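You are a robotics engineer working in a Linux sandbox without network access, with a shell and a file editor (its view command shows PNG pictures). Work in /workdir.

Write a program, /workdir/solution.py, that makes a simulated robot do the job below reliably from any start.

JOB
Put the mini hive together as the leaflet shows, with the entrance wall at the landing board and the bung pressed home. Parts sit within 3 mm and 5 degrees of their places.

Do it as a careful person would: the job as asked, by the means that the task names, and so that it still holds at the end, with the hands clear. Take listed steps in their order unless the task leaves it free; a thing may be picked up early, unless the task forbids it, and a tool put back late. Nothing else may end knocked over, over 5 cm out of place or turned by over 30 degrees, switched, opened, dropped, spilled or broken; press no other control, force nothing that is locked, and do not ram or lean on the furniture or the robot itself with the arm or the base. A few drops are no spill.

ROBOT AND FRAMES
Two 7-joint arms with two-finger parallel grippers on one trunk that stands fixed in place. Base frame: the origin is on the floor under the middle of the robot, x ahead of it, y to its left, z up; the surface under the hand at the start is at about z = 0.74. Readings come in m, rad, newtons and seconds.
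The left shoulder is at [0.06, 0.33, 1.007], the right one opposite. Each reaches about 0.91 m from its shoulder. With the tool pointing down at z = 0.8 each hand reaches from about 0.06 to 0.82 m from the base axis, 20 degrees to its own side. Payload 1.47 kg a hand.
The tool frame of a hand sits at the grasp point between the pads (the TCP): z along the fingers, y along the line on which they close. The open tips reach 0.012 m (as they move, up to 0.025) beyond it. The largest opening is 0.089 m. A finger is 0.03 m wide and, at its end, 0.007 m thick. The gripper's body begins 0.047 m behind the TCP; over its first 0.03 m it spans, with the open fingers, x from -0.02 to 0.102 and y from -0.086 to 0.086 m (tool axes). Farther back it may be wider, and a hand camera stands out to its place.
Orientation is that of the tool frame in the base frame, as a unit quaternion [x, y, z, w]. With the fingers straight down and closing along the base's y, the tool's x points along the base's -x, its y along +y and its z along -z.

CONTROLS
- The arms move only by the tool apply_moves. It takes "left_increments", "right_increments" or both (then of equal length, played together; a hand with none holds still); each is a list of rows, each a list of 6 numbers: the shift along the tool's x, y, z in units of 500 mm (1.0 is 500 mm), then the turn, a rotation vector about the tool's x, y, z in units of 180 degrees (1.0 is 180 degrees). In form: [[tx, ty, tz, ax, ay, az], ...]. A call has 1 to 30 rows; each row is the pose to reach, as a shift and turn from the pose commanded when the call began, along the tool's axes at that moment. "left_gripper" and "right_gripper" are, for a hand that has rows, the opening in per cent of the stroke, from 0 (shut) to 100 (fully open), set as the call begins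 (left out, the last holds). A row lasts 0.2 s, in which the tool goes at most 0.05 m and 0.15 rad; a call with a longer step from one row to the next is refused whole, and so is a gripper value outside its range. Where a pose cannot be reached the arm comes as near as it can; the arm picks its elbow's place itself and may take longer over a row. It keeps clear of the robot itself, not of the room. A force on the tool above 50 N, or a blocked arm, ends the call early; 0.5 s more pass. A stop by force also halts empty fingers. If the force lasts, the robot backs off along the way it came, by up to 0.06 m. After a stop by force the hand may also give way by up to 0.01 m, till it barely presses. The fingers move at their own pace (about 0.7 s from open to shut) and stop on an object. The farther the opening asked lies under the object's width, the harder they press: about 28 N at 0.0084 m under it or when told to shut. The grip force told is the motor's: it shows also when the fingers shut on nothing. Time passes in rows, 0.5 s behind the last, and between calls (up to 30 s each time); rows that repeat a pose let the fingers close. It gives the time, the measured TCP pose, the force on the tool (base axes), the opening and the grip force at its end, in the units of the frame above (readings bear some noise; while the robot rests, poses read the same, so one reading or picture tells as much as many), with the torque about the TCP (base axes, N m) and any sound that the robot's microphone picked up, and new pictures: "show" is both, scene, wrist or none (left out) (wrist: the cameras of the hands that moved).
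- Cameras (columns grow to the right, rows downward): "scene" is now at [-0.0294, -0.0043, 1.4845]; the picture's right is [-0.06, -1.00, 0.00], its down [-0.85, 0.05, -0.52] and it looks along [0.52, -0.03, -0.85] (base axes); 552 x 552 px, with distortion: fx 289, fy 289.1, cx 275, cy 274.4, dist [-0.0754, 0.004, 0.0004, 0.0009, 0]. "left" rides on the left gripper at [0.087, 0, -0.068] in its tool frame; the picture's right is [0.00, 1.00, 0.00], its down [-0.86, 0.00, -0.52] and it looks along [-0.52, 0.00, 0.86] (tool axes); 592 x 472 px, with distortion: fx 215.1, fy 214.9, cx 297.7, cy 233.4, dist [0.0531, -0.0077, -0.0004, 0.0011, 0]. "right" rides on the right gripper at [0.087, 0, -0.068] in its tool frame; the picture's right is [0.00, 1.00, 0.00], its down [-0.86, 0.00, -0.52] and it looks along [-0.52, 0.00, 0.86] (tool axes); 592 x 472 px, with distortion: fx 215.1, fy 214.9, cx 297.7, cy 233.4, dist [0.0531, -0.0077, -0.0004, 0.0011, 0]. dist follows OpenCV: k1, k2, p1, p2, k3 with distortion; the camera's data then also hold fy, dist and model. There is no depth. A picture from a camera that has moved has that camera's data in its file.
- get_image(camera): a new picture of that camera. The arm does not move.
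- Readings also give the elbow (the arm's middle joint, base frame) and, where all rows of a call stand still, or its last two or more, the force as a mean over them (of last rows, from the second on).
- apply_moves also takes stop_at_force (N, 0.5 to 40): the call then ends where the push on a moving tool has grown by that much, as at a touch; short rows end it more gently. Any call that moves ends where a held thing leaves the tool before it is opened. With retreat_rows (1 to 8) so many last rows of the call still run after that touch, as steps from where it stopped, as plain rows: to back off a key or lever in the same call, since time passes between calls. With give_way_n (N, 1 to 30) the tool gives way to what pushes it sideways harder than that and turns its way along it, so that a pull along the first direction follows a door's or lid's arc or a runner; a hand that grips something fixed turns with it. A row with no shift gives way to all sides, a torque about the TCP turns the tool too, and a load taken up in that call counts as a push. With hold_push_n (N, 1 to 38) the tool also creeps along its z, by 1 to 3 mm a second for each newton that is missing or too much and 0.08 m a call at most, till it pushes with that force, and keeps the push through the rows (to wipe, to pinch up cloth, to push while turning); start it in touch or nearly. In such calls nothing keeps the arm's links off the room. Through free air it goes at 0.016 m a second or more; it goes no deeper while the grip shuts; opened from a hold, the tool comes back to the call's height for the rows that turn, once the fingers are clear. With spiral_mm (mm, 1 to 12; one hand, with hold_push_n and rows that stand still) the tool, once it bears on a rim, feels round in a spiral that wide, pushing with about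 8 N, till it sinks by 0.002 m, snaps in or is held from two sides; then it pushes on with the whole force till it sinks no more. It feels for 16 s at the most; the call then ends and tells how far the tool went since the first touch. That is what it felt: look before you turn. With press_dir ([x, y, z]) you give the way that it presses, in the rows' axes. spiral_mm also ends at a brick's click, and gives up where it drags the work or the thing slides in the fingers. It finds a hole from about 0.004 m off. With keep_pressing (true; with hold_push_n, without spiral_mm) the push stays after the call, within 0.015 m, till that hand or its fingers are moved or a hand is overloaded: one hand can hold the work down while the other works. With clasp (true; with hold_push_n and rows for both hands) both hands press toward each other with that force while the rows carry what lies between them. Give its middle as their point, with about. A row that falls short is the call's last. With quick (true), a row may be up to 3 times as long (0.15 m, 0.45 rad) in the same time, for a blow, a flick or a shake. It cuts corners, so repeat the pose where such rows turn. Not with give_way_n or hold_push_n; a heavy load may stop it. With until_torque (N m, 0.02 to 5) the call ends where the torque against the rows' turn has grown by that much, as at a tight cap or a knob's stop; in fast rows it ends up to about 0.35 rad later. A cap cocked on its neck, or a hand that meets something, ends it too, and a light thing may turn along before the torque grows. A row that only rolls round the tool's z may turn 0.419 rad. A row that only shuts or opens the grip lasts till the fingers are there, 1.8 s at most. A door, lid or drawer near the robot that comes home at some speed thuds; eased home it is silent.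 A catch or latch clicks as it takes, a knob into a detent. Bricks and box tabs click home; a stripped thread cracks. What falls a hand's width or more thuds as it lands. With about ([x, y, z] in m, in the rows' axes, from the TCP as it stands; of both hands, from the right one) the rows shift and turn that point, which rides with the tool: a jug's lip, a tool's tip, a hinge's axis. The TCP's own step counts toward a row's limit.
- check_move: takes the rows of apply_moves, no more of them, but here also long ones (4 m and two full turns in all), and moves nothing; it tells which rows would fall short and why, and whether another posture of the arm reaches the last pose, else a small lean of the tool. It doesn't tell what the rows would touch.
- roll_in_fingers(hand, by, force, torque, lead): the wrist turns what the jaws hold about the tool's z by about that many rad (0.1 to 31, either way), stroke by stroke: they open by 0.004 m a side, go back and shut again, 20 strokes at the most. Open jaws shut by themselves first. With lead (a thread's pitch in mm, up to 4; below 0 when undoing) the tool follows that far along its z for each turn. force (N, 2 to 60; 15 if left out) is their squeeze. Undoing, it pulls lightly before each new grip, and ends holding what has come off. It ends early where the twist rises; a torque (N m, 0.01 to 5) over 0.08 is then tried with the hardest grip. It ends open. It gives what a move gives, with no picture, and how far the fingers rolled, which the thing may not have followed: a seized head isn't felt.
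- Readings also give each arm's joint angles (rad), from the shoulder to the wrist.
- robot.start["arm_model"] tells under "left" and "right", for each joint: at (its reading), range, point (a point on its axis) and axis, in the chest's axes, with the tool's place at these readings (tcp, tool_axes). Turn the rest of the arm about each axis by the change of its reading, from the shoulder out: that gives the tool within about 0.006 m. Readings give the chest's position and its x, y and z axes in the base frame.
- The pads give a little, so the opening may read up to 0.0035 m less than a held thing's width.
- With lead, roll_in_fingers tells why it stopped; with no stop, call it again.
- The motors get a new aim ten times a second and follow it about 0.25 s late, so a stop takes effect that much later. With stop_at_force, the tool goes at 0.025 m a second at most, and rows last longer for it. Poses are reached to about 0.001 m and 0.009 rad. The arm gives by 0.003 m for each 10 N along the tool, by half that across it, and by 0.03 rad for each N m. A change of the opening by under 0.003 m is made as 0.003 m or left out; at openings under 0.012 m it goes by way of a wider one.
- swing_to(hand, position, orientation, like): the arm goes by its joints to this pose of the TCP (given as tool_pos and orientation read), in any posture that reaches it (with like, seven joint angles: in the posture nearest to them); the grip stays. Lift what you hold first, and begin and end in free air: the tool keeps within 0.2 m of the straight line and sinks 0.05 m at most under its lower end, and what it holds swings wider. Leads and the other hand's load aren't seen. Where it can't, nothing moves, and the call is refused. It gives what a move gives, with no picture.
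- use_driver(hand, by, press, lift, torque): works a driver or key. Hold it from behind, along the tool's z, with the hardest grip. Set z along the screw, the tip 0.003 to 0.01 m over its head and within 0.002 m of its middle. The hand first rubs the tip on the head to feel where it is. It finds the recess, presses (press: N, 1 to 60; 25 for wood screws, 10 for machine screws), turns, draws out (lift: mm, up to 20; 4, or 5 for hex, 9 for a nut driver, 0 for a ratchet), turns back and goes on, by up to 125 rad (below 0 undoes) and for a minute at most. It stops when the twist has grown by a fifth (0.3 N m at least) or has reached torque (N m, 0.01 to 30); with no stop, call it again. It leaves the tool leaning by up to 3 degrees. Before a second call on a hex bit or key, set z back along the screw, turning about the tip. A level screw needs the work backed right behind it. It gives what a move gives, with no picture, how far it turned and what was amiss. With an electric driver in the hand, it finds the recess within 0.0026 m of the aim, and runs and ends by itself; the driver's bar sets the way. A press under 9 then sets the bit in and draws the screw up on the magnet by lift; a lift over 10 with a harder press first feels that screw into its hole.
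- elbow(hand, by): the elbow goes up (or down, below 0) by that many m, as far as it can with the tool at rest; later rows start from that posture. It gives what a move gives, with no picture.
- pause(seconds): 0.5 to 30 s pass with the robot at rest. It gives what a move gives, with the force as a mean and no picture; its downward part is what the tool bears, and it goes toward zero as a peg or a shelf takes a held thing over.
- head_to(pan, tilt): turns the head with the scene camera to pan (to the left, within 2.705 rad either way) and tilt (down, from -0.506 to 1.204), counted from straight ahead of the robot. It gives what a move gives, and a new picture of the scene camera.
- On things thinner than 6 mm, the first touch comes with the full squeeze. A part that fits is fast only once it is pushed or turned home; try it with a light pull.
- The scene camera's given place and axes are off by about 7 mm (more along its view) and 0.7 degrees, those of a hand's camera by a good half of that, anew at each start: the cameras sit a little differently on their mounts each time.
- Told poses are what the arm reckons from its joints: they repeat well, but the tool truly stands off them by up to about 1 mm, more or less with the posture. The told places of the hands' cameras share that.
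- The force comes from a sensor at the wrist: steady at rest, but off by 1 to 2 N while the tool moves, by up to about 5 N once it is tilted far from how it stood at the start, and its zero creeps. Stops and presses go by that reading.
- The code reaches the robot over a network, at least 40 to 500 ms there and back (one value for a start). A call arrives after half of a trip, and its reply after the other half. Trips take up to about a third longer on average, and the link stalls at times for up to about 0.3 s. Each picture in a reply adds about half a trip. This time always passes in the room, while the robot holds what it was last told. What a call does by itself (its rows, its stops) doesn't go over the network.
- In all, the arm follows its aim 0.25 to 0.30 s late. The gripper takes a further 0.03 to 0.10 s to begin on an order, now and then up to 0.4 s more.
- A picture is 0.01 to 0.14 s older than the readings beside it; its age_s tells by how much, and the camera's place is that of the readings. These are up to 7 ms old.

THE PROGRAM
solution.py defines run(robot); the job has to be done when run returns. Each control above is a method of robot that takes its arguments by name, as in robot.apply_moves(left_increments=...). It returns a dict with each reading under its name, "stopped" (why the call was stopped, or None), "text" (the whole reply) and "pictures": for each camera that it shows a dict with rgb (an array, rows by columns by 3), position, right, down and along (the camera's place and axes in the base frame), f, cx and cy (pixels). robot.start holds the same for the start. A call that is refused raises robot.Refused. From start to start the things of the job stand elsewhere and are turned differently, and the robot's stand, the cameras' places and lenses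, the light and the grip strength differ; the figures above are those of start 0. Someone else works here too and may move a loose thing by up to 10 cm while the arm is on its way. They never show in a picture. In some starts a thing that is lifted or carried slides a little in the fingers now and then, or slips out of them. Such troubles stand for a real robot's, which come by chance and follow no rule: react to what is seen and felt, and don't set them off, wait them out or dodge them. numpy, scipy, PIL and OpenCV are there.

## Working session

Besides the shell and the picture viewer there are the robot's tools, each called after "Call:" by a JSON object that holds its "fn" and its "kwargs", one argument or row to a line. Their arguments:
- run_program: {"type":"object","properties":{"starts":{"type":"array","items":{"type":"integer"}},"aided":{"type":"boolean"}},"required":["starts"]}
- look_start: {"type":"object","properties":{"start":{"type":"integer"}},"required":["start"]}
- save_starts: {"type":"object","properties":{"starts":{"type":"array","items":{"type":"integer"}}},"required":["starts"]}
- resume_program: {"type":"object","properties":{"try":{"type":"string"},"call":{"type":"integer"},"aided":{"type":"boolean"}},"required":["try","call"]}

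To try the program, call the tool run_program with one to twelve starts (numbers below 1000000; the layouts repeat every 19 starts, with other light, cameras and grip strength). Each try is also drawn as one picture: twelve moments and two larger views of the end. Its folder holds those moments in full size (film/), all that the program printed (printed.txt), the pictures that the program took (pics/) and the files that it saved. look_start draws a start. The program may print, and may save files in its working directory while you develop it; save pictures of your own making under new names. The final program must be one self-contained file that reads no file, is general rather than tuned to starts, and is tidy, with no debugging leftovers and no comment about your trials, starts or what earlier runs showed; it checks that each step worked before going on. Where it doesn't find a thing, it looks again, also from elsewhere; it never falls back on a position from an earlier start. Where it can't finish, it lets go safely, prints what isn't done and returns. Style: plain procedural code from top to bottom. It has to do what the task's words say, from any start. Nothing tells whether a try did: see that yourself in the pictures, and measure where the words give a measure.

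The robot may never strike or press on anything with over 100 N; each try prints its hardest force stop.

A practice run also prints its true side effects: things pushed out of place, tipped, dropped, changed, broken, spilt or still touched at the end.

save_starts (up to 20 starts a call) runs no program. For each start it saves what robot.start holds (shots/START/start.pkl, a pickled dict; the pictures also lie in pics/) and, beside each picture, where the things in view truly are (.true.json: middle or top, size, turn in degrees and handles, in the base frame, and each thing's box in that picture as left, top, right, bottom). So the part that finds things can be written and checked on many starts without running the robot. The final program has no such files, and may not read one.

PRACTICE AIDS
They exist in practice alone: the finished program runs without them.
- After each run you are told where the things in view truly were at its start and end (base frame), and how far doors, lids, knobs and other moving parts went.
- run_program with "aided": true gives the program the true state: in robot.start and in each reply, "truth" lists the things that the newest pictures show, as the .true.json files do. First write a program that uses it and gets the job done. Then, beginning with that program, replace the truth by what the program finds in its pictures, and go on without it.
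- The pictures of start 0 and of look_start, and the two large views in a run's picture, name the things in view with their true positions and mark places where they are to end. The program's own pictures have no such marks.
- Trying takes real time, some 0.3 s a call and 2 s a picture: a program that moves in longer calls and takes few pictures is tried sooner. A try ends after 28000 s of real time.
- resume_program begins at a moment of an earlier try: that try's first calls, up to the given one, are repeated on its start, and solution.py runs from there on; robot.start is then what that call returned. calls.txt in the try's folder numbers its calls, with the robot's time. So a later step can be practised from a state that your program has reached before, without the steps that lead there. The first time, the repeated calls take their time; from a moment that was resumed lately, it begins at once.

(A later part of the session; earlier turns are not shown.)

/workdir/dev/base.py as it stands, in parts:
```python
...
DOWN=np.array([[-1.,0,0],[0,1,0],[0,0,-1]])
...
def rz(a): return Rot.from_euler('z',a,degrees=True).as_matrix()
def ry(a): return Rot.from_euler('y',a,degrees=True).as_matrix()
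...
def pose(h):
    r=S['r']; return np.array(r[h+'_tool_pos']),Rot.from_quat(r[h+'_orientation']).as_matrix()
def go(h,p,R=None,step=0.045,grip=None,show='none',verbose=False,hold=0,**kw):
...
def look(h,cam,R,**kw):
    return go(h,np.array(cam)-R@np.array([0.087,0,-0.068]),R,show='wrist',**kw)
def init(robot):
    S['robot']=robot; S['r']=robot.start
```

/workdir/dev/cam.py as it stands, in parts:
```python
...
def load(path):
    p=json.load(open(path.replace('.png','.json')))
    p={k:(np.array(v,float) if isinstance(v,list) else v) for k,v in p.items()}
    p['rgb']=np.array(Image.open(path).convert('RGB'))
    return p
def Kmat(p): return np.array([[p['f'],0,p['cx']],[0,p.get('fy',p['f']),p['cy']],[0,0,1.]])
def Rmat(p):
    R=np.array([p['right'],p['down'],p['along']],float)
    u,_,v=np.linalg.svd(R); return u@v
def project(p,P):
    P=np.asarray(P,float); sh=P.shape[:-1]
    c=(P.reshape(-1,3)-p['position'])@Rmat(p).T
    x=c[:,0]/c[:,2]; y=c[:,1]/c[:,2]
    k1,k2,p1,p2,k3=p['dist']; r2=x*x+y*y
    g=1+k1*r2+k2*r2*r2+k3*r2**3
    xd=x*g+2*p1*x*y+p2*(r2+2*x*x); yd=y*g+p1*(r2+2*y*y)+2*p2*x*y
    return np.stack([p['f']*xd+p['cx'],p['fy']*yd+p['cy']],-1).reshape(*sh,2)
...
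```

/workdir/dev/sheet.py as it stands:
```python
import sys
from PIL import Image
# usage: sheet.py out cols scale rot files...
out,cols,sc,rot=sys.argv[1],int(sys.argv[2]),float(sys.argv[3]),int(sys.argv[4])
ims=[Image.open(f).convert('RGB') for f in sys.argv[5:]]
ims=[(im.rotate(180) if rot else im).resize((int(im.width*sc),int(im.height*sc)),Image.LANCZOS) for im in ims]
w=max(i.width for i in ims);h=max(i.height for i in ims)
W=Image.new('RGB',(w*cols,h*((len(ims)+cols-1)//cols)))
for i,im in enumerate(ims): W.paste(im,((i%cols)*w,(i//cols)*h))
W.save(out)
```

View /tmp/b.png

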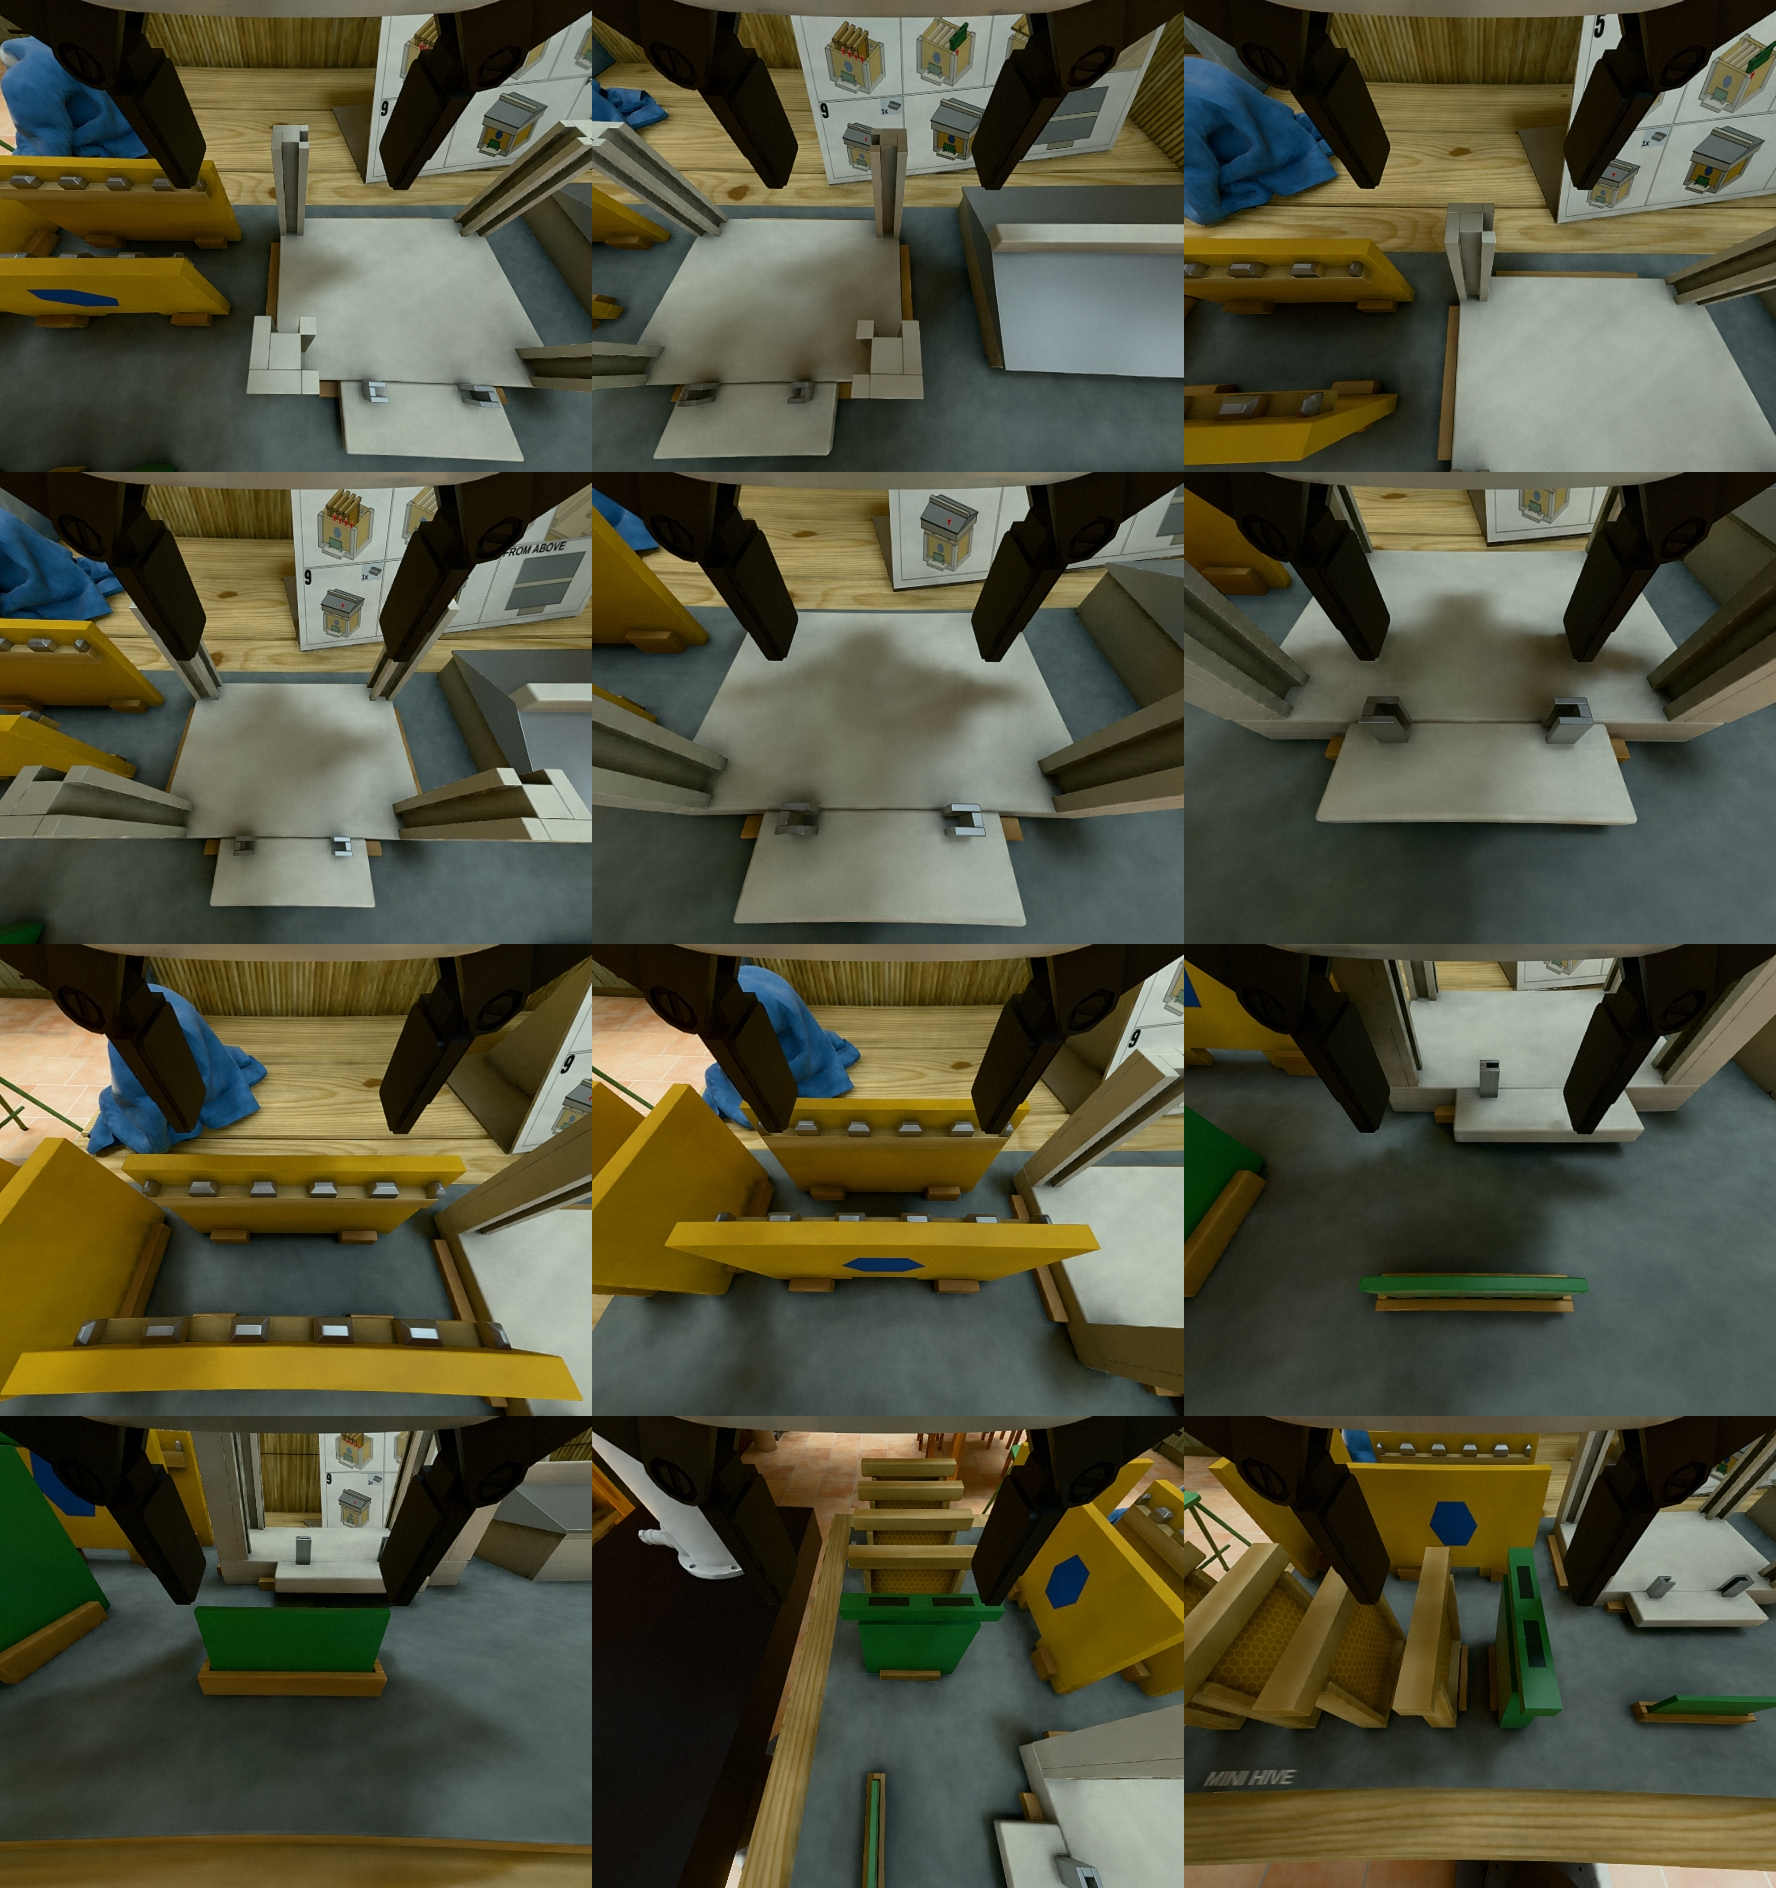

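```bash
cd /workdir/dev; cat > ba.py <<'E'
from cam import *
import glob,sys
from scipy.spatial.transform import Rotation as Rot
from scipy.optimize import least_squares
def corrected(p,x):
    q=dict(p); R=Rmat(p)
    q['position']=p['position']+x[:3]@R
    R2=Rot.from_rotvec(x[3:]).as_matrix()@R
    q['right'],q['down'],q['along']=R2
    return q
def calibrate(files):
    P=[load(f) for f in files]
    sift=cv2.SIFT_create(contrastThreshold=0.015,enable_precise_upscale=True)
    F=[]
    for p in P:
        g=cv2.cvtColor(p['rgb'],cv2.COLOR_RGB2GRAY); m=np.full(g.shape,255,np.uint8); m[400:]=0
        m[270:,:230]=0; m[270:,370:]=0
        k,d=sift.detectAndCompute(g,m); uv=np.array([a.pt for a in k])
        n=cv2.undistortPointsIter(uv.reshape(-1,1,2),Kmat(p),p['dist'],None,None,(3,50,1e-9)).reshape(-1,2)
        n=np.c_[n,np.ones(len(n))]; n/=np.linalg.norm(n,axis=1,keepdims=True)
        F.append((n,d))
    M=[]
    for i in range(len(P)):
        for j in range(i):
            b=P[i]['position']-P[j]['position']
            if np.linalg.norm(b)<0.02: continue
            ms=cv2.BFMatcher().knnMatch(F[i][1],F[j][1],k=2)
            ms=[(a.queryIdx,a.trainIdx) for a,c in ms if a.distance<0.7*c.distance]
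            if len(ms)<6: continue
            a,c=np.array(ms).T
            M.append((i,j,F[i][0][a],F[j][0][c]))
    def res(x):
        Q=[corrected(p,x) for p in P]; Rs=[Rmat(q) for q in Q]; out=[]
        for i,j,a,c in M:
            b=Q[i]['position']-Q[j]['position']; b/=np.linalg.norm(b)
            da=a@Rs[i]; dc=c@Rs[j]
            n1=np.cross(b,da); n2=np.cross(b,dc)
            out.append(215*(n1*dc).sum(1)/np.sqrt((n1**2).sum(1)+(n2**2).sum(1)))
        return np.concatenate(out)
    x=np.zeros(6)
    for s in (2,1,0.4):
        r=least_squares(res,x,loss='cauchy',f_scale=s,x_scale=0.003); x=r.x
    e=res(x); print(len(e),'median',np.median(abs(res(np.zeros(6)))),np.median(abs(e)),'t mm',x[:3]*1e3,'rot deg',np.degrees(x[3:]))
    J=r.jac; print('sd',np.sqrt(np.diag(np.linalg.inv(J.T@J)))*0.4*1e3)
    return x
if __name__=='__main__':
    x=calibrate(sorted(glob.glob('../runs/003_start0/pics/*left.png')+glob.glob('../runs/004_start0/pics/*left.png'))); np.save('cal0L.npy',x)
    x=calibrate(sorted(glob.glob('../runs/003_start0/pics/*right.png'))); np.save('cal0R.npy',x)
E
time python3 ba.py
```

```text
5599 median 30.755127126132876 30.685312029168788 t mm [-1.56450874 -0.45267123  5.93289687] rot deg [-0.38471987 -0.37674387  0.42468739]
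sd [0.03966606 0.157904   0.2568239  0.31650839 0.24657536 0.35419865]
7496 median 0.29825517672621177 0.272285470864531 t mm [-16.2543683    1.02425136   0.08531734] rot deg [-0.01935737  0.09656783 -0.03364698]
sd [3.66955561 0.63191851 0.18501331 0.28630212 0.29437813 0.10876622]
real	0m15.055s
user	0m23.239s
sys	0m0.600s
```

```bash
cd /workdir/dev; python3 - <<'E'
import re
s=open('ba.py').read()
s=s.replace("    x=np.zeros(6)\n","    x=np.zeros(6)\n    e=res(x); k=0; M2=[]\n    for i,j,a,c in M:\n        g=abs(e[k:k+len(a)])<5; k+=len(a)\n        if g.sum()>5 and g.mean()>0.5: M2.append((i,j,a[g],c[g]))\n    M=M2; print(len(M),'pairs')\n")
open('ba.py','w').write(s)
E
python3 ba.py
cat > rect.py <<'E'
from cam import *
from ba import corrected
from PIL import ImageDraw
def rect(p,o,u,v,ru,rv,s=8,grid=5):
    # picture of the plane o+a*u+b*v (mm), a to the right, b upward
    a=np.arange(ru[0]*s,ru[1]*s+1)/s; b=np.arange(rv[1]*s,rv[0]*s-1,-1)/s
    A,B=np.meshgrid(a,b)
    P=np.array(o)+A[...,None]*np.array(u)/1e3+B[...,None]*np.array(v)/1e3
    uv=project(p,P).astype(np.float32)
    im=cv2.remap(p['rgb'],uv[...,0],uv[...,1],cv2.INTER_CUBIC)
    lo,hi=np.percentile(im,[0.5,99.8]); im=np.clip((im-lo)/(hi-lo)*255,0,255).astype(np.uint8)
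    I=Image.fromarray(im); d=ImageDraw.Draw(I)
    for t in range(int(np.ceil(ru[0])),int(ru[1])+1):
        x=(t-ru[0])*s; d.line([x,0,x,8 if t%grid==0 else 3],fill='red')
        if t%(grid*(1 if s>=8 else 2))==0: d.text((x-8,9),str(t),fill='cyan')
        if t%grid==0:
            for w in range(int(np.ceil(rv[0]/grid))*grid,int(rv[1])+1,grid): y=(rv[1]-w)*s; d.rectangle([x,y,x+1,y+1],fill='red')
    for t in range(int(np.ceil(rv[0])),int(rv[1])+1):
        y=(rv[1]-t)*s; d.line([0,y,8 if t%grid==0 else 3,y],fill='red')
        if t%(grid*(1 if s>=8 else 2))==0: d.text((10,y-5),str(t),fill='cyan')
    return I
def sheet(ims,cols,out='/tmp/a.png'):
    w=max(i.width for i in ims);h=max(i.height for i in ims)
    W=Image.new('RGB',(w*min(cols,len(ims)),h*((len(ims)+cols-1)//cols)))
    for i,im in enumerate(ims): W.paste(im,((i%cols)*w,(i//cols)*h))
    W.save(out)
def L(run,n): return corrected(load(f'/workdir/runs/{run}_start0/pics/{n}_left.png'),np.load('/workdir/dev/cal0L.npy'))
E
python3 - <<'E'
from rect import *
o=np.array([0.49,-0.05,0])
Y=[0,1,0];X=[1,0,0]
ims=[rect(L('004','004'),o+[0,0,0.877],Y,X,(70,112),(-80,-38),12),
rect(L('004','005'),o+[0,0,0.877],Y,X,(-112,-70),(-80,-38),12),
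rect(L('004','006'),o+[0,0,0.877],Y,X,(70,112),(38,80),12),
rect(L('004','009'),o+[0,0,0.788],Y,X,(14,56),(-100,-58),12),
rect(L('004','010'),o+[0,0,0.788],Y,X,(14,56),(-100,-58),12),
rect(L('004','008'),o+[0,0,0.788],Y,X,(14,56),(-100,-58),12)]
sheet(ims,3)
E
```

```text
57 pairs
823 median 0.5033859215301227 0.2953695546419514 t mm [-1.61199444 -0.43524732  5.88229258] rot deg [-0.39716418 -0.38251659  0.39458955]
sd [0.23376632 0.28407244 0.40709161 0.73184151 0.66952788 0.54840638]
54 pairs
5525 median 0.19717661242205134 0.18369733276269937 t mm [-16.82181006   0.69911092   0.56001057] rot deg [-0.02220316  0.0995437  -0.03690715]
sd [3.7075026  0.75211336 0.26440866 0.29752782 0.30841345 0.11032356]
```

View /tmp/a.png

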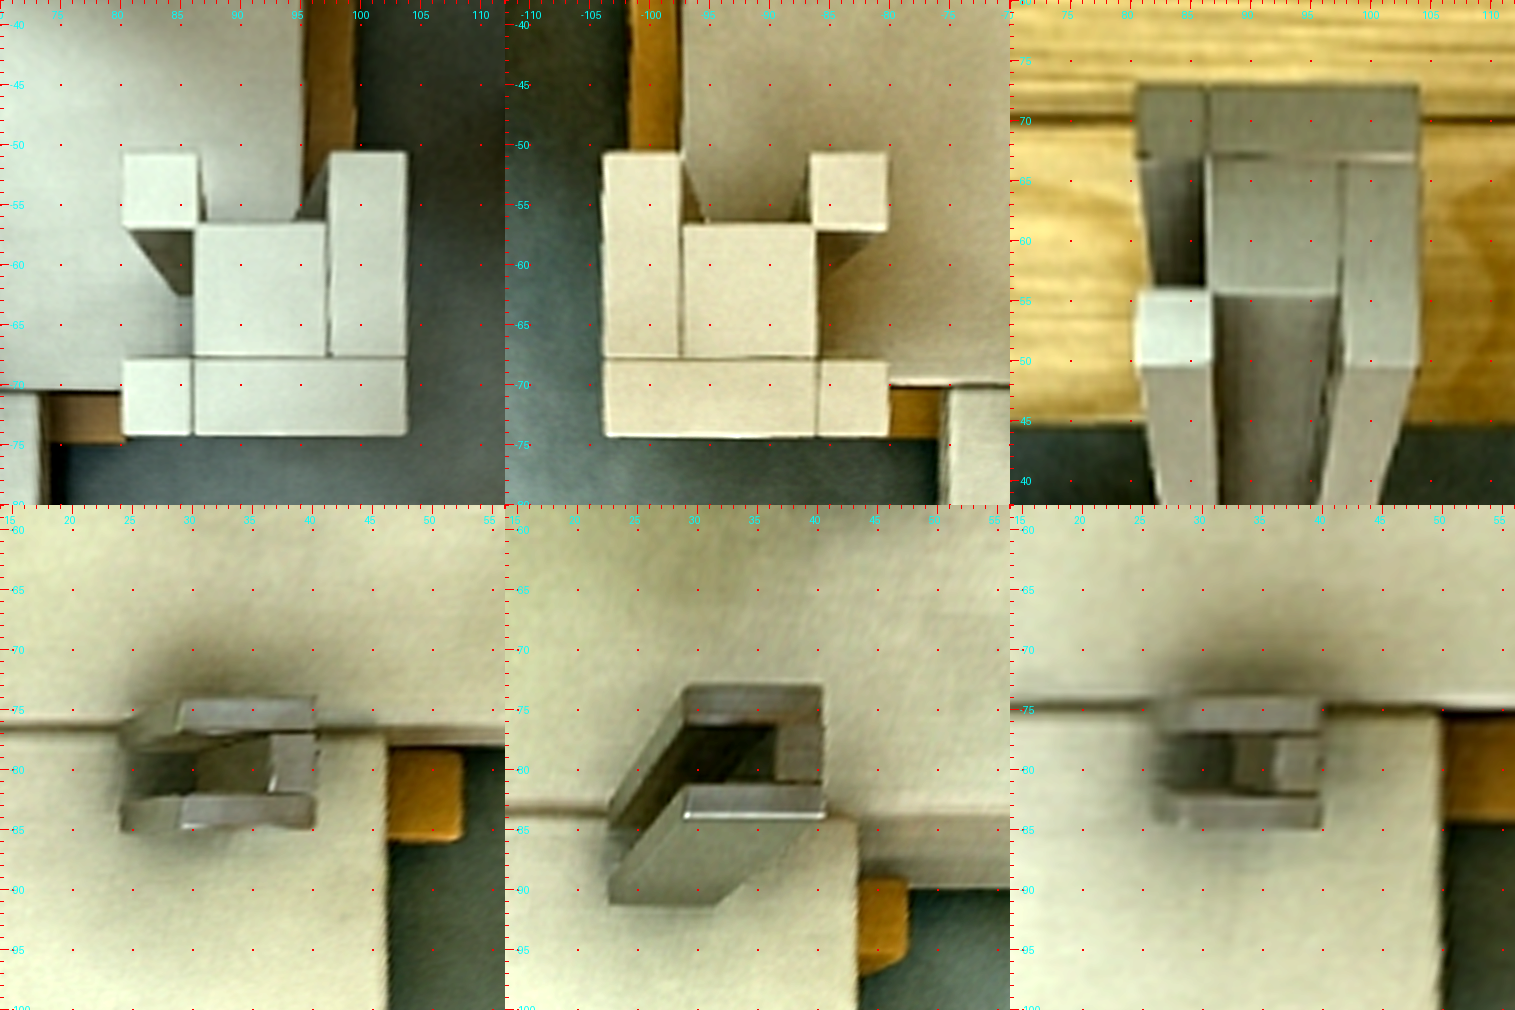

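```bash
cd /workdir/dev; python3 - <<'E'
from rect import *
Y=[0,1,0];X=[1,0,0];Z=[0,0,1]
ims=[rect(L('004','022'),[0.546,0.185,0.855],Y,X,(-95,95),(-30,15),8),
rect(L('004','022'),[0.474,0.185,0.855],Y,X,(-95,95),(-15,30),8),
rect(L('004','023'),[0.537,0.185,0.75],Y,Z,(-95,95),(68,113),8),
rect(L('004','022'),[0.537,0.185,0.75],Y,Z,(-95,95),(68,113),8),
]
sheet(ims,1)
ims=[rect(L('004','031'),[0.314,0.131-0.011,0.75],X,Z,(-55,80),(-5,100),6),
rect(L('003','030'),[0.325,0.131,0.844],X,Y,(-67,67),(-25,80),6),
rect(L('004','027'),[0.293,-0.01,0.75],Y,Z,(-45,45),(-5,50),8),
rect(L('004','026'),[0.295,-0.01,0.79],Y,X,(-45,45),(-25,25),8),
]
sheet(ims,2,'/tmp/b.png')
E
```

```text
(no output)
```

View /tmp/a.png

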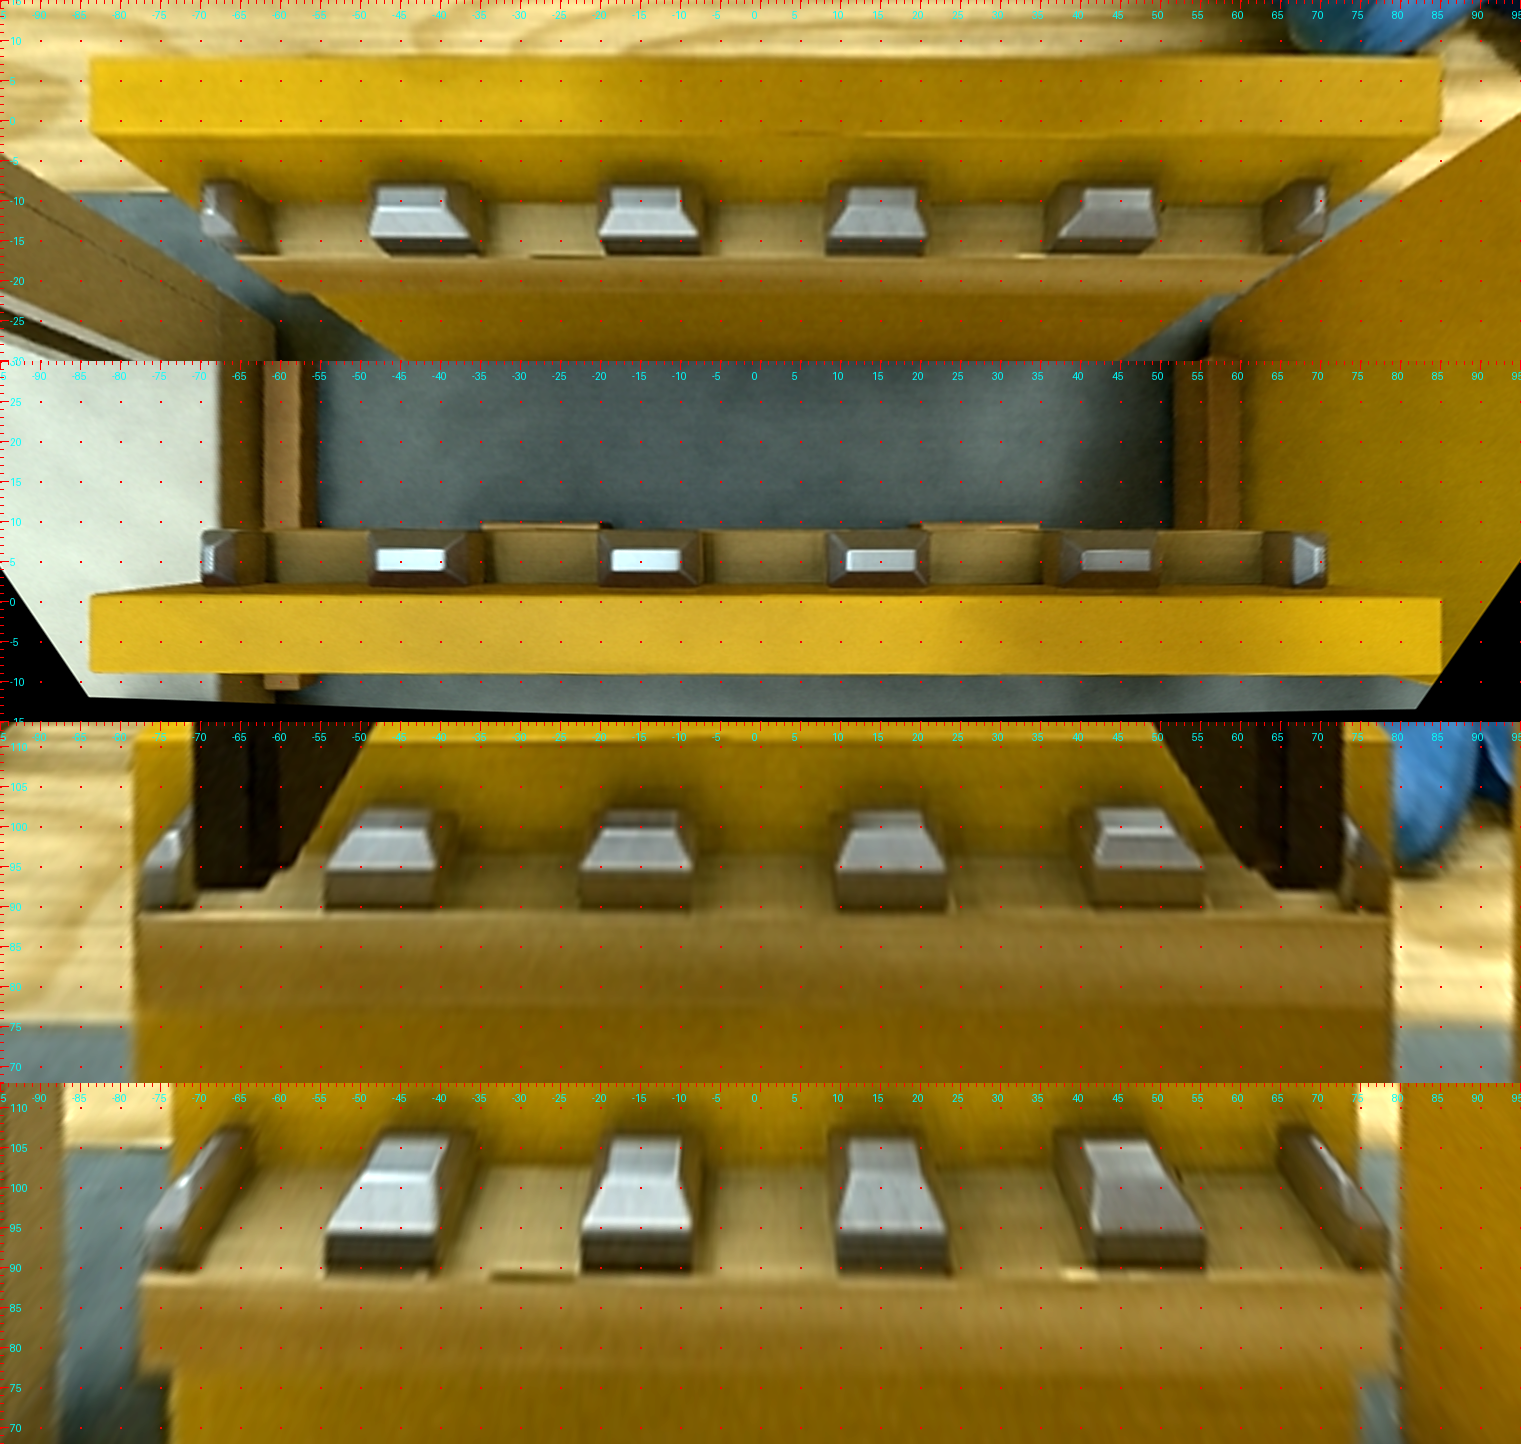

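View /tmp/b.png

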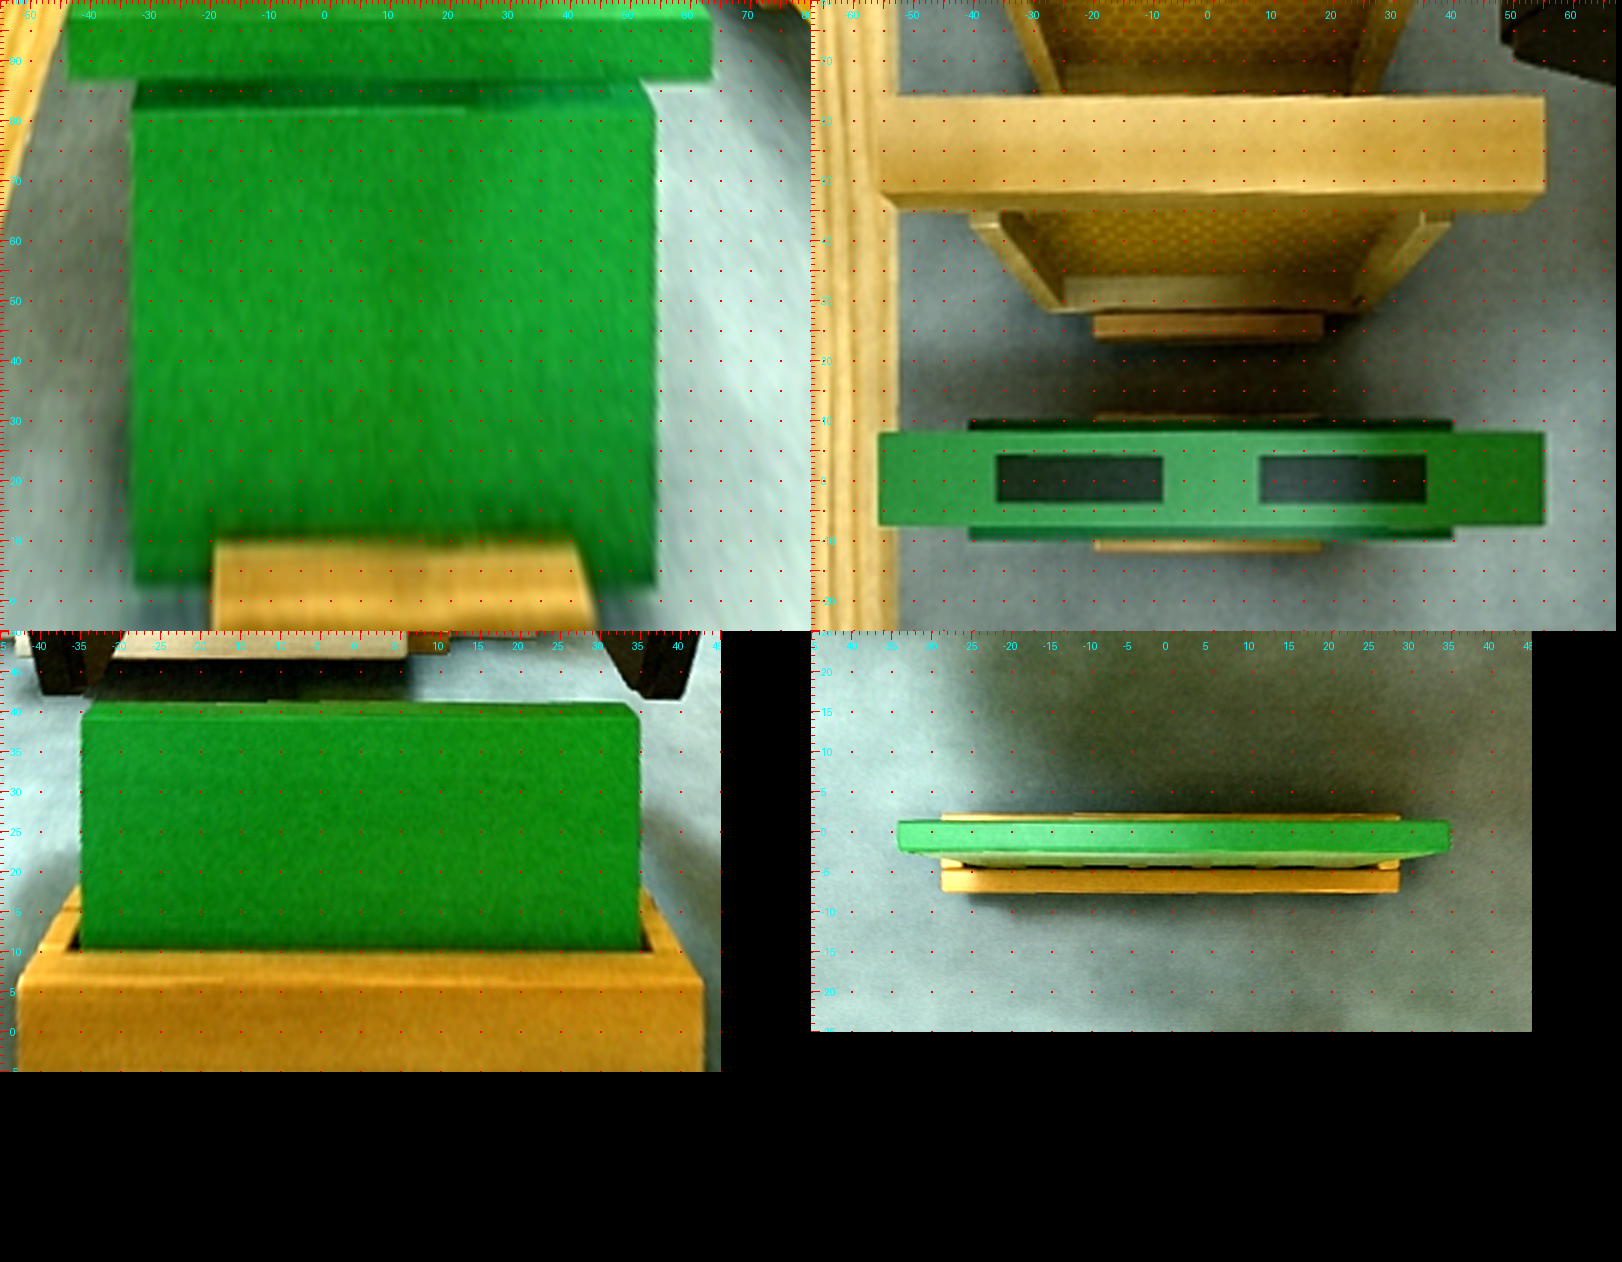

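```bash
cd /workdir; cat > dev/ex3.py <<'E'
def run(robot):
    init(robot)
    T={t['name']:t for t in robot.start['truth']}
    b=np.array(T['cork bung']['centre'])
    if T['cork bung']['tilt']>5:
        go('right',[0.3,-0.5,1.1],DOWN)
        go('left',[0.33,0.0,1.0],DOWN)
        for off,R in (([-0.03,0,0.13],DOWN),([-0.07,0,0.11],DOWN),([-0.09,0,0.07],ry(-20)@DOWN),([-0.03,0,0.16],DOWN),([0,-0.04,0.14],rz(60)@DOWN),([0,-0.08,0.1],rz(80)@DOWN)):
            look('left',b+off,R)
        return
    c=np.array(T['crown board']['centre']); r=np.array(T['hive roof']['centre'])
    go('left',[0.3,0.4,1.1],DOWN)
    for cam,R in ((b+[-0.03,0,0.13],DOWN),(b+[-0.1,0,0.06],ry(-25)@DOWN),(b+[-0.07,0,0.16],DOWN),(c+[-0.03,0,0.16],DOWN),(c+[-0.14,0,0.08],ry(-20)@DOWN),(c+[-0.1,0,0.16],DOWN),
        (c+[0,-0.05,0.17],rz(90)@DOWN),(c+[0,0.0,0.2],rz(180)@DOWN@ry(0)),(r+[0,-0.06,0.22],rz(90)@DOWN),(r+[0,-0.16,0.16],rz(90)@DOWN),(r+[-0.03,0,0.2],DOWN),(r+[-0.2,0,0.06],ry(-25)@DOWN),(r+[-0.1,0.15,0.2],DOWN)):
        if abs(R[0,0]-1)<1e-6: R=rz(150)@DOWN
        q=look('right',cam,R)
    p=np.array([0.5,-0.2,1.0])
    for k in range(4):
        q=go('right',p,DOWN,hold=k%2*2); a,A=pose('right'); print((a-p)*1e3,np.degrees(Rot.from_matrix(A@DOWN.T).as_rotvec()))
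    for d in ([0.0003,0,0],[0.0006,0,0],[0.0006,0.0004,0],[0,0,0]):
        q=go('right',p+d,DOWN); a,A=pose('right'); print(d,(a-p)*1e3,np.degrees(Rot.from_matrix(A@DOWN.T).as_rotvec()))
    for d in (0.2,0.4,0.6,0):
        q=go('right',p,rz(d)@DOWN); a,A=pose('right'); print(d,(a-p)*1e3,np.degrees(Rot.from_matrix(A@DOWN.T).as_rotvec()))
    for g in (50,25,10,0):
        q=go('right',p,DOWN,grip=g,show='wrist'); print(g,q['right_gripper_width'],q['t'])
    print(q.keys())
    print(robot.check_move(right_increments=[[-0.6,0,0,0,0,0]]))
E
cat dev/base.py dev/ex3.py > solution.py
```

```text
(no output)
```

Call:
{"fn": "run_program", "kwargs": {
  "starts": [2,0],
  "aided": true
}}

```text
start 2: the program ran to its end; ended at 39 s after 31 calls; force stops 0; side effects: none; picture: runs/005_start2/film.png
truly, at the start (base frame, m): entrance wall middle [0.524, 0.185, 0.802], turned -90.0 degrees; short wall middle [0.56, 0.363, 0.802], turned -90.0 degrees; plain long wall middle [0.596, 0.185, 0.802], turned 90.0 degrees; short wall middle [0.56, 0.311, 0.802], turned -90.0 degrees; wax frame middle [0.375, 0.355, 0.797], turned -90.0 degrees; wax frame middle [0.375, 0.299, 0.797], turned -90.0 degrees; wax frame middle [0.375, 0.243, 0.797], turned -90.0 degrees; wax frame middle [0.375, 0.187, 0.797], turned -90.0 degrees; frame feeder middle [0.375, 0.131, 0.797], turned -90.0 degrees; entrance gate middle [0.345, -0.01, 0.77], turned -90.0 degrees; crown board middle [0.373, -0.34, 0.761], turned -90.0 degrees; hive roof middle [0.56, -0.34, 0.791], turned -90.0 degrees; cork bung middle [0.307, -0.168, 0.759], turned -53.0 degrees; hive floor middle [0.521, -0.05, 0.813], turned -90.0 degrees; mini hive work board middle [0.47, -0.05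, 0.753], turned -90.0 degrees
truly, at the end (base frame, m): entrance wall middle [0.524, 0.185, 0.802], turned -90.0 degrees; short wall middle [0.56, 0.363, 0.802], turned -90.0 degrees; plain long wall middle [0.596, 0.185, 0.802], turned 90.0 degrees; short wall middle [0.56, 0.311, 0.802], turned -90.0 degrees; wax frame middle [0.375, 0.355, 0.797], turned -90.0 degrees; wax frame middle [0.375, 0.299, 0.797], turned -90.0 degrees; wax frame middle [0.375, 0.243, 0.797], turned -90.0 degrees; wax frame middle [0.375, 0.187, 0.797], turned -90.0 degrees; frame feeder middle [0.375, 0.131, 0.797], turned -90.0 degrees; entrance gate middle [0.345, -0.01, 0.77], turned -90.0 degrees; crown board middle [0.373, -0.34, 0.761], turned -90.0 degrees; hive roof middle [0.56, -0.34, 0.791], turned -90.0 degrees; cork bung middle [0.307, -0.168, 0.759], turned -53.0 degrees; hive floor middle [0.521, -0.05, 0.813], turned -90.0 degrees; mini hive work board middle [0.47, -0.05, 0.753], turned -90.0 degrees; mini hive leaflet middle [0.823, -0.272, 0.873], turned -81.0 degrees
at its end (1 is at the shoulder); short by 0.075 m and 0.0 rad; no clear posture reaches the last pose from here; it does with the tool turned by [0.0, -0.524, 0.0] rad about the base axes)', 'truth': [{'name': 'entrance wall', 'centre': [0.524, 0.185, 0.802], 'size': [0.171, 0.018, 0.105], 'yaw': -90.0, 'tilt': 0, 'foot_top_z': [0.75, 0.855]}, {'name': 'short wall', 'centre': [0.56, 0.363, 0.802], 'size': [0.01, 0.111, 0.105], 'yaw': -90.0, 'tilt': 0, 'foot_top_z': [0.75, 0.855]}, {'name': 'plain long wall', 'centre': [0.596, 0.185, 0.802], 'size': [0.171, 0.018, 0.105], 'yaw': 90.0, 'tilt': 0, 'foot_top_z': [0.75, 0.855]}, {'name': 'short wall', 'centre': [0.56, 0.311, 0.802], 'size': [0.01, 0.111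, 0.105], 'yaw': -90.0, 'tilt': 0, 'foot_top_z': [0.75, 0.855]}, {'name': 'wax frame', 'centre': [0.375, 0.355, 0.797], 'size': [0.02, 0.112, 0.094], 'yaw': -90.0, 'tilt': 0, 'foot_top_z': [0.75, 0.844]}, {'name': 'wax frame', 'centre': [0.375, 0.299, 0.797], 'size': [0.02, 0.112, 0.094], 'yaw': -90.0, 'tilt': 0, 'foot_top_z': [0.75, 0.844]}, {'name': 'wax frame', 'centre': [0.375, 0.243, 0.797], 'size': [0.02, 0.112, 0.094], 'yaw': -90.0, 'tilt': 0, 'foot_top_z': [0.75, 0.844]}, {'name': 'wax frame', 'centre': [0.375, 0.187, 0.797], 'size': [0.02, 0.112, 0.094], 'yaw': -90.0, 'tilt': 0, 'foot_top_z': [0.75, 0.844]}, {'name': 'frame feeder', 'centre': [0.375, 0.131, 0.797], 'size': [0.022, 0.112, 0.094], 'yaw': -90.0, 'tilt': 0, 'foot_top_z': [0.75, 0.844]}, {'name': 'entrance gate', 'centre': [0.345, -0.01, 0.77], 'size': [0.07, 0.004, 0.04], 'yaw': -90.0, 'tilt': 0, 'foot_top_z': [0.75, 0.79]}, {'name': 'crown board', 'centre': [0.373, -0.34, 0.761], 'size': [0.204, 0.144, 0.022], 'yaw': -90.0, 'tilt': 0, 'foot_top_z': [0.75, 0.772]}, {'name': 'hive roof', 'centre': [0.56, -0.34, 0.791], 'size': [0.236, 0.17, 0.082], 'yaw': -90.0, 'tilt': 0, 'foot_top_z': [0.75, 0.832]}, {'name': 'cork bung', 'centre': [0.307, -0.168, 0.759], 'size': [0.036, 0.036, 0.019], 'yaw': -53.0, 'tilt': 0, 'foot_top_z': [0.75, 0.769]}, {'name': 'hive floor', 'centre': [0.521, -0.05, 0.813], 'size': [0.208, 0.186, 0.127], 'yaw': -90.0, 'tilt': 0, 'foot_top_z': [0.75, 0.877]}, {'name': 'mini hive work board', 'centre': [0.47, -0.05, 0.753], 'size': [0.88, 0.36, 0.026], 'yaw': -90.0, 'tilt': 0, 'foot_top_z': [0.74, 0.766]}, {'name': 'mini hive leaflet', 'centre': [0.823, -0.272, 0.873], 'size': [0.42, 0.193, 0.265], 'yaw': -81.0, 'tilt': 0, 'foot_top_z': [0.74, 1.005]}], 'pictures': {}}

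start 0: the program ran to its end; ended at 17 s after 8 calls; force stops 0; side effects: none; picture: runs/005_start0/film.png
truly, at the start (base frame, m): entrance wall middle [0.474, 0.185, 0.802], turned -90.0 degrees; short wall middle [0.51, 0.363, 0.802], turned -90.0 degrees; plain long wall middle [0.546, 0.185, 0.802], turned 90.0 degrees; short wall middle [0.51, 0.311, 0.802], turned -90.0 degrees; wax frame middle [0.325, 0.355, 0.797], turned -90.0 degrees; wax frame middle [0.325, 0.299, 0.797], turned -90.0 degrees; wax frame middle [0.325, 0.243, 0.797], turned -90.0 degrees; wax frame middle [0.325, 0.187, 0.797], turned -90.0 degrees; frame feeder middle [0.325, 0.131, 0.797], turned -90.0 degrees; entrance gate middle [0.295, -0.01, 0.77], turned -90.0 degrees; crown board middle [0.295, -0.324, 0.761], turned 95.0 degrees; hive roof middle [0.51, -0.34, 0.791], turned -90.0 degrees; cork bung middle [0.233, -0.179, 0.756], turned 111.0 degrees; hive floor middle [0.471, -0.05, 0.813], turned -90.0 degrees; mini hive work board middle [0.42, -0.05, 0.753], turned -90.0 degrees
truly, at the end (base frame, m): entrance wall middle [0.474, 0.185, 0.802], turned -90.0 degrees; short wall middle [0.51, 0.363, 0.802], turned -90.0 degrees; plain long wall middle [0.546, 0.185, 0.802], turned 90.0 degrees; short wall middle [0.51, 0.311, 0.802], turned -90.0 degrees; wax frame middle [0.325, 0.299, 0.797], turned -90.0 degrees; wax frame middle [0.325, 0.243, 0.797], turned -90.0 degrees; wax frame middle [0.325, 0.187, 0.797], turned -90.0 degrees; entrance gate middle [0.295, -0.01, 0.77], turned -90.0 degrees; crown board middle [0.295, -0.324, 0.761], turned 95.0 degrees; hive roof middle [0.51, -0.34, 0.791], turned -90.0 degrees; cork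 bung middle [0.233, -0.179, 0.756], turned 111.0 degrees; mini hive work board middle [0.42, -0.05, 0.753], turned -90.0 degrees; hive floor middle [0.471, -0.05, 0.813], turned -90.0 degrees
```

```bash
cd /workdir; cut -c1-900 runs/005_start2/printed.txt | tail -22; python3 dev/sheet.py /tmp/b.png 4 0.75 1 $(ls runs/005_start2/pics/*right.png | sed -n '2,3p;5,6p;8p;10,13p;16p;18p') $(ls runs/005_start0/pics/*left.png | sed -n '2,4p;6,7p')
```

```text
head pan, tilt: [-0.058, 0.951]
hardest press of base, trunk or arm so far: 45 N
stops so far: 1
stopped in row 8 (right hand): the arm was blocked (forearm on something outside); the commanded pose is now the measured one
[-0.8 -0.5 -0.4] [ 0.11459102 -0.22918205 -0.34377307]
[0.8 1.5 0.9] [-0.45835997  0.45835997  0.34376998]
[-0.3  0.1  0.1] [ 0.         -0.22918212  0.34377319]
[0.5 0.2 0. ] [ 0.         -0.22918251 -0.22918251]
[0.0003, 0, 0] [ 0.7  0.2 -0.1] [ 0.11459102  0.34377307 -0.22918205]
[0.0006, 0, 0] [ 0.3 -0.8  0.1] [ 0.11459102 -0.22918205  0.34377307]
[0.0006, 0.0004, 0] [0.4 0.4 0. ] [ 0.11459102  0.34377307 -0.22918205]
[0, 0, 0] [0.1 0.5 0.2] [ 0.         -0.22918251 -0.22918251]
0.2 [ 0.2 -0.3  0.2] [ 0.11459102 -0.22918205  0.34377307]
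0.4 [-0.9 -0.5 -0.1] [0.11459083 0.3437725  0.3437725 ]
0.6 [0.3 0.5 0.2] [-0.45835569 -0.22917785  0.80212246]
0 [0.5 0.3 0.2] [0.11459102 0.34377307 0.22918205]
50 0.0445 36.4
25 0.0224 37.2
10 0.0087 38.5
0 0.0 39.3
dict_keys(['stopped', 'text', 't', 'left_tool_pos', 'left_orientation', 'left_wrist_force', 'left_moment', 'left_gripper_width', 'left_grasp_force', 'left_joint angles', 'left_elbow', 'right_tool_pos', 'right_orientation', 'right_wrist_force', 'right_moment', 'right_gripper_width', 'right_grasp_force', 'right_joint angles', 'right_elbow', "right joints allow a turn about the tool's z of", 'chest position', 'chest axes', 'head pan, tilt', 'hardest press of base, trunk or arm so far', 'stops so far', 'truth', 'pictures'])
{'stopped': None, 'text': 'right hand would fall short: row 1 (row 1: joint 1 at its end (1 is at the shoulder); short by 0.075 m and 0.0 rad; no clear posture reaches the last pose from here; it does with the tool turned by [0.0, -0.524, 0.0] rad about the base axes)', 'right hand would fall short': 'row 1 (row 1: joint 1 at its end (1 is at the shoulder); short by 0.075 m and 0.0 rad; no clear posture reaches the last pose from here; it does with the tool turned by [0.0, -0.524, 0.0] rad about the base axes)', 'truth': [{'name': 'entrance wall', 'centre': [0.524, 0.185, 0.802], 'size': [0.171, 0.018, 0.105], 'yaw': -90.0, 'tilt': 0, 'foot_top_z': [0.75, 0.855]}, {'name': 'short wall', 'centre': [0.56, 0.363, 0.802], 'size': [0.01, 0.111, 0.105], 'yaw': -90.0, 'tilt': 0, 'foot_top_z': [0.75, 0.855]}, {'name': 'plain long wall', 'centre': [0.596, 0.185, 0.802], 'size': [0.171, 0.018, 0.1
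```

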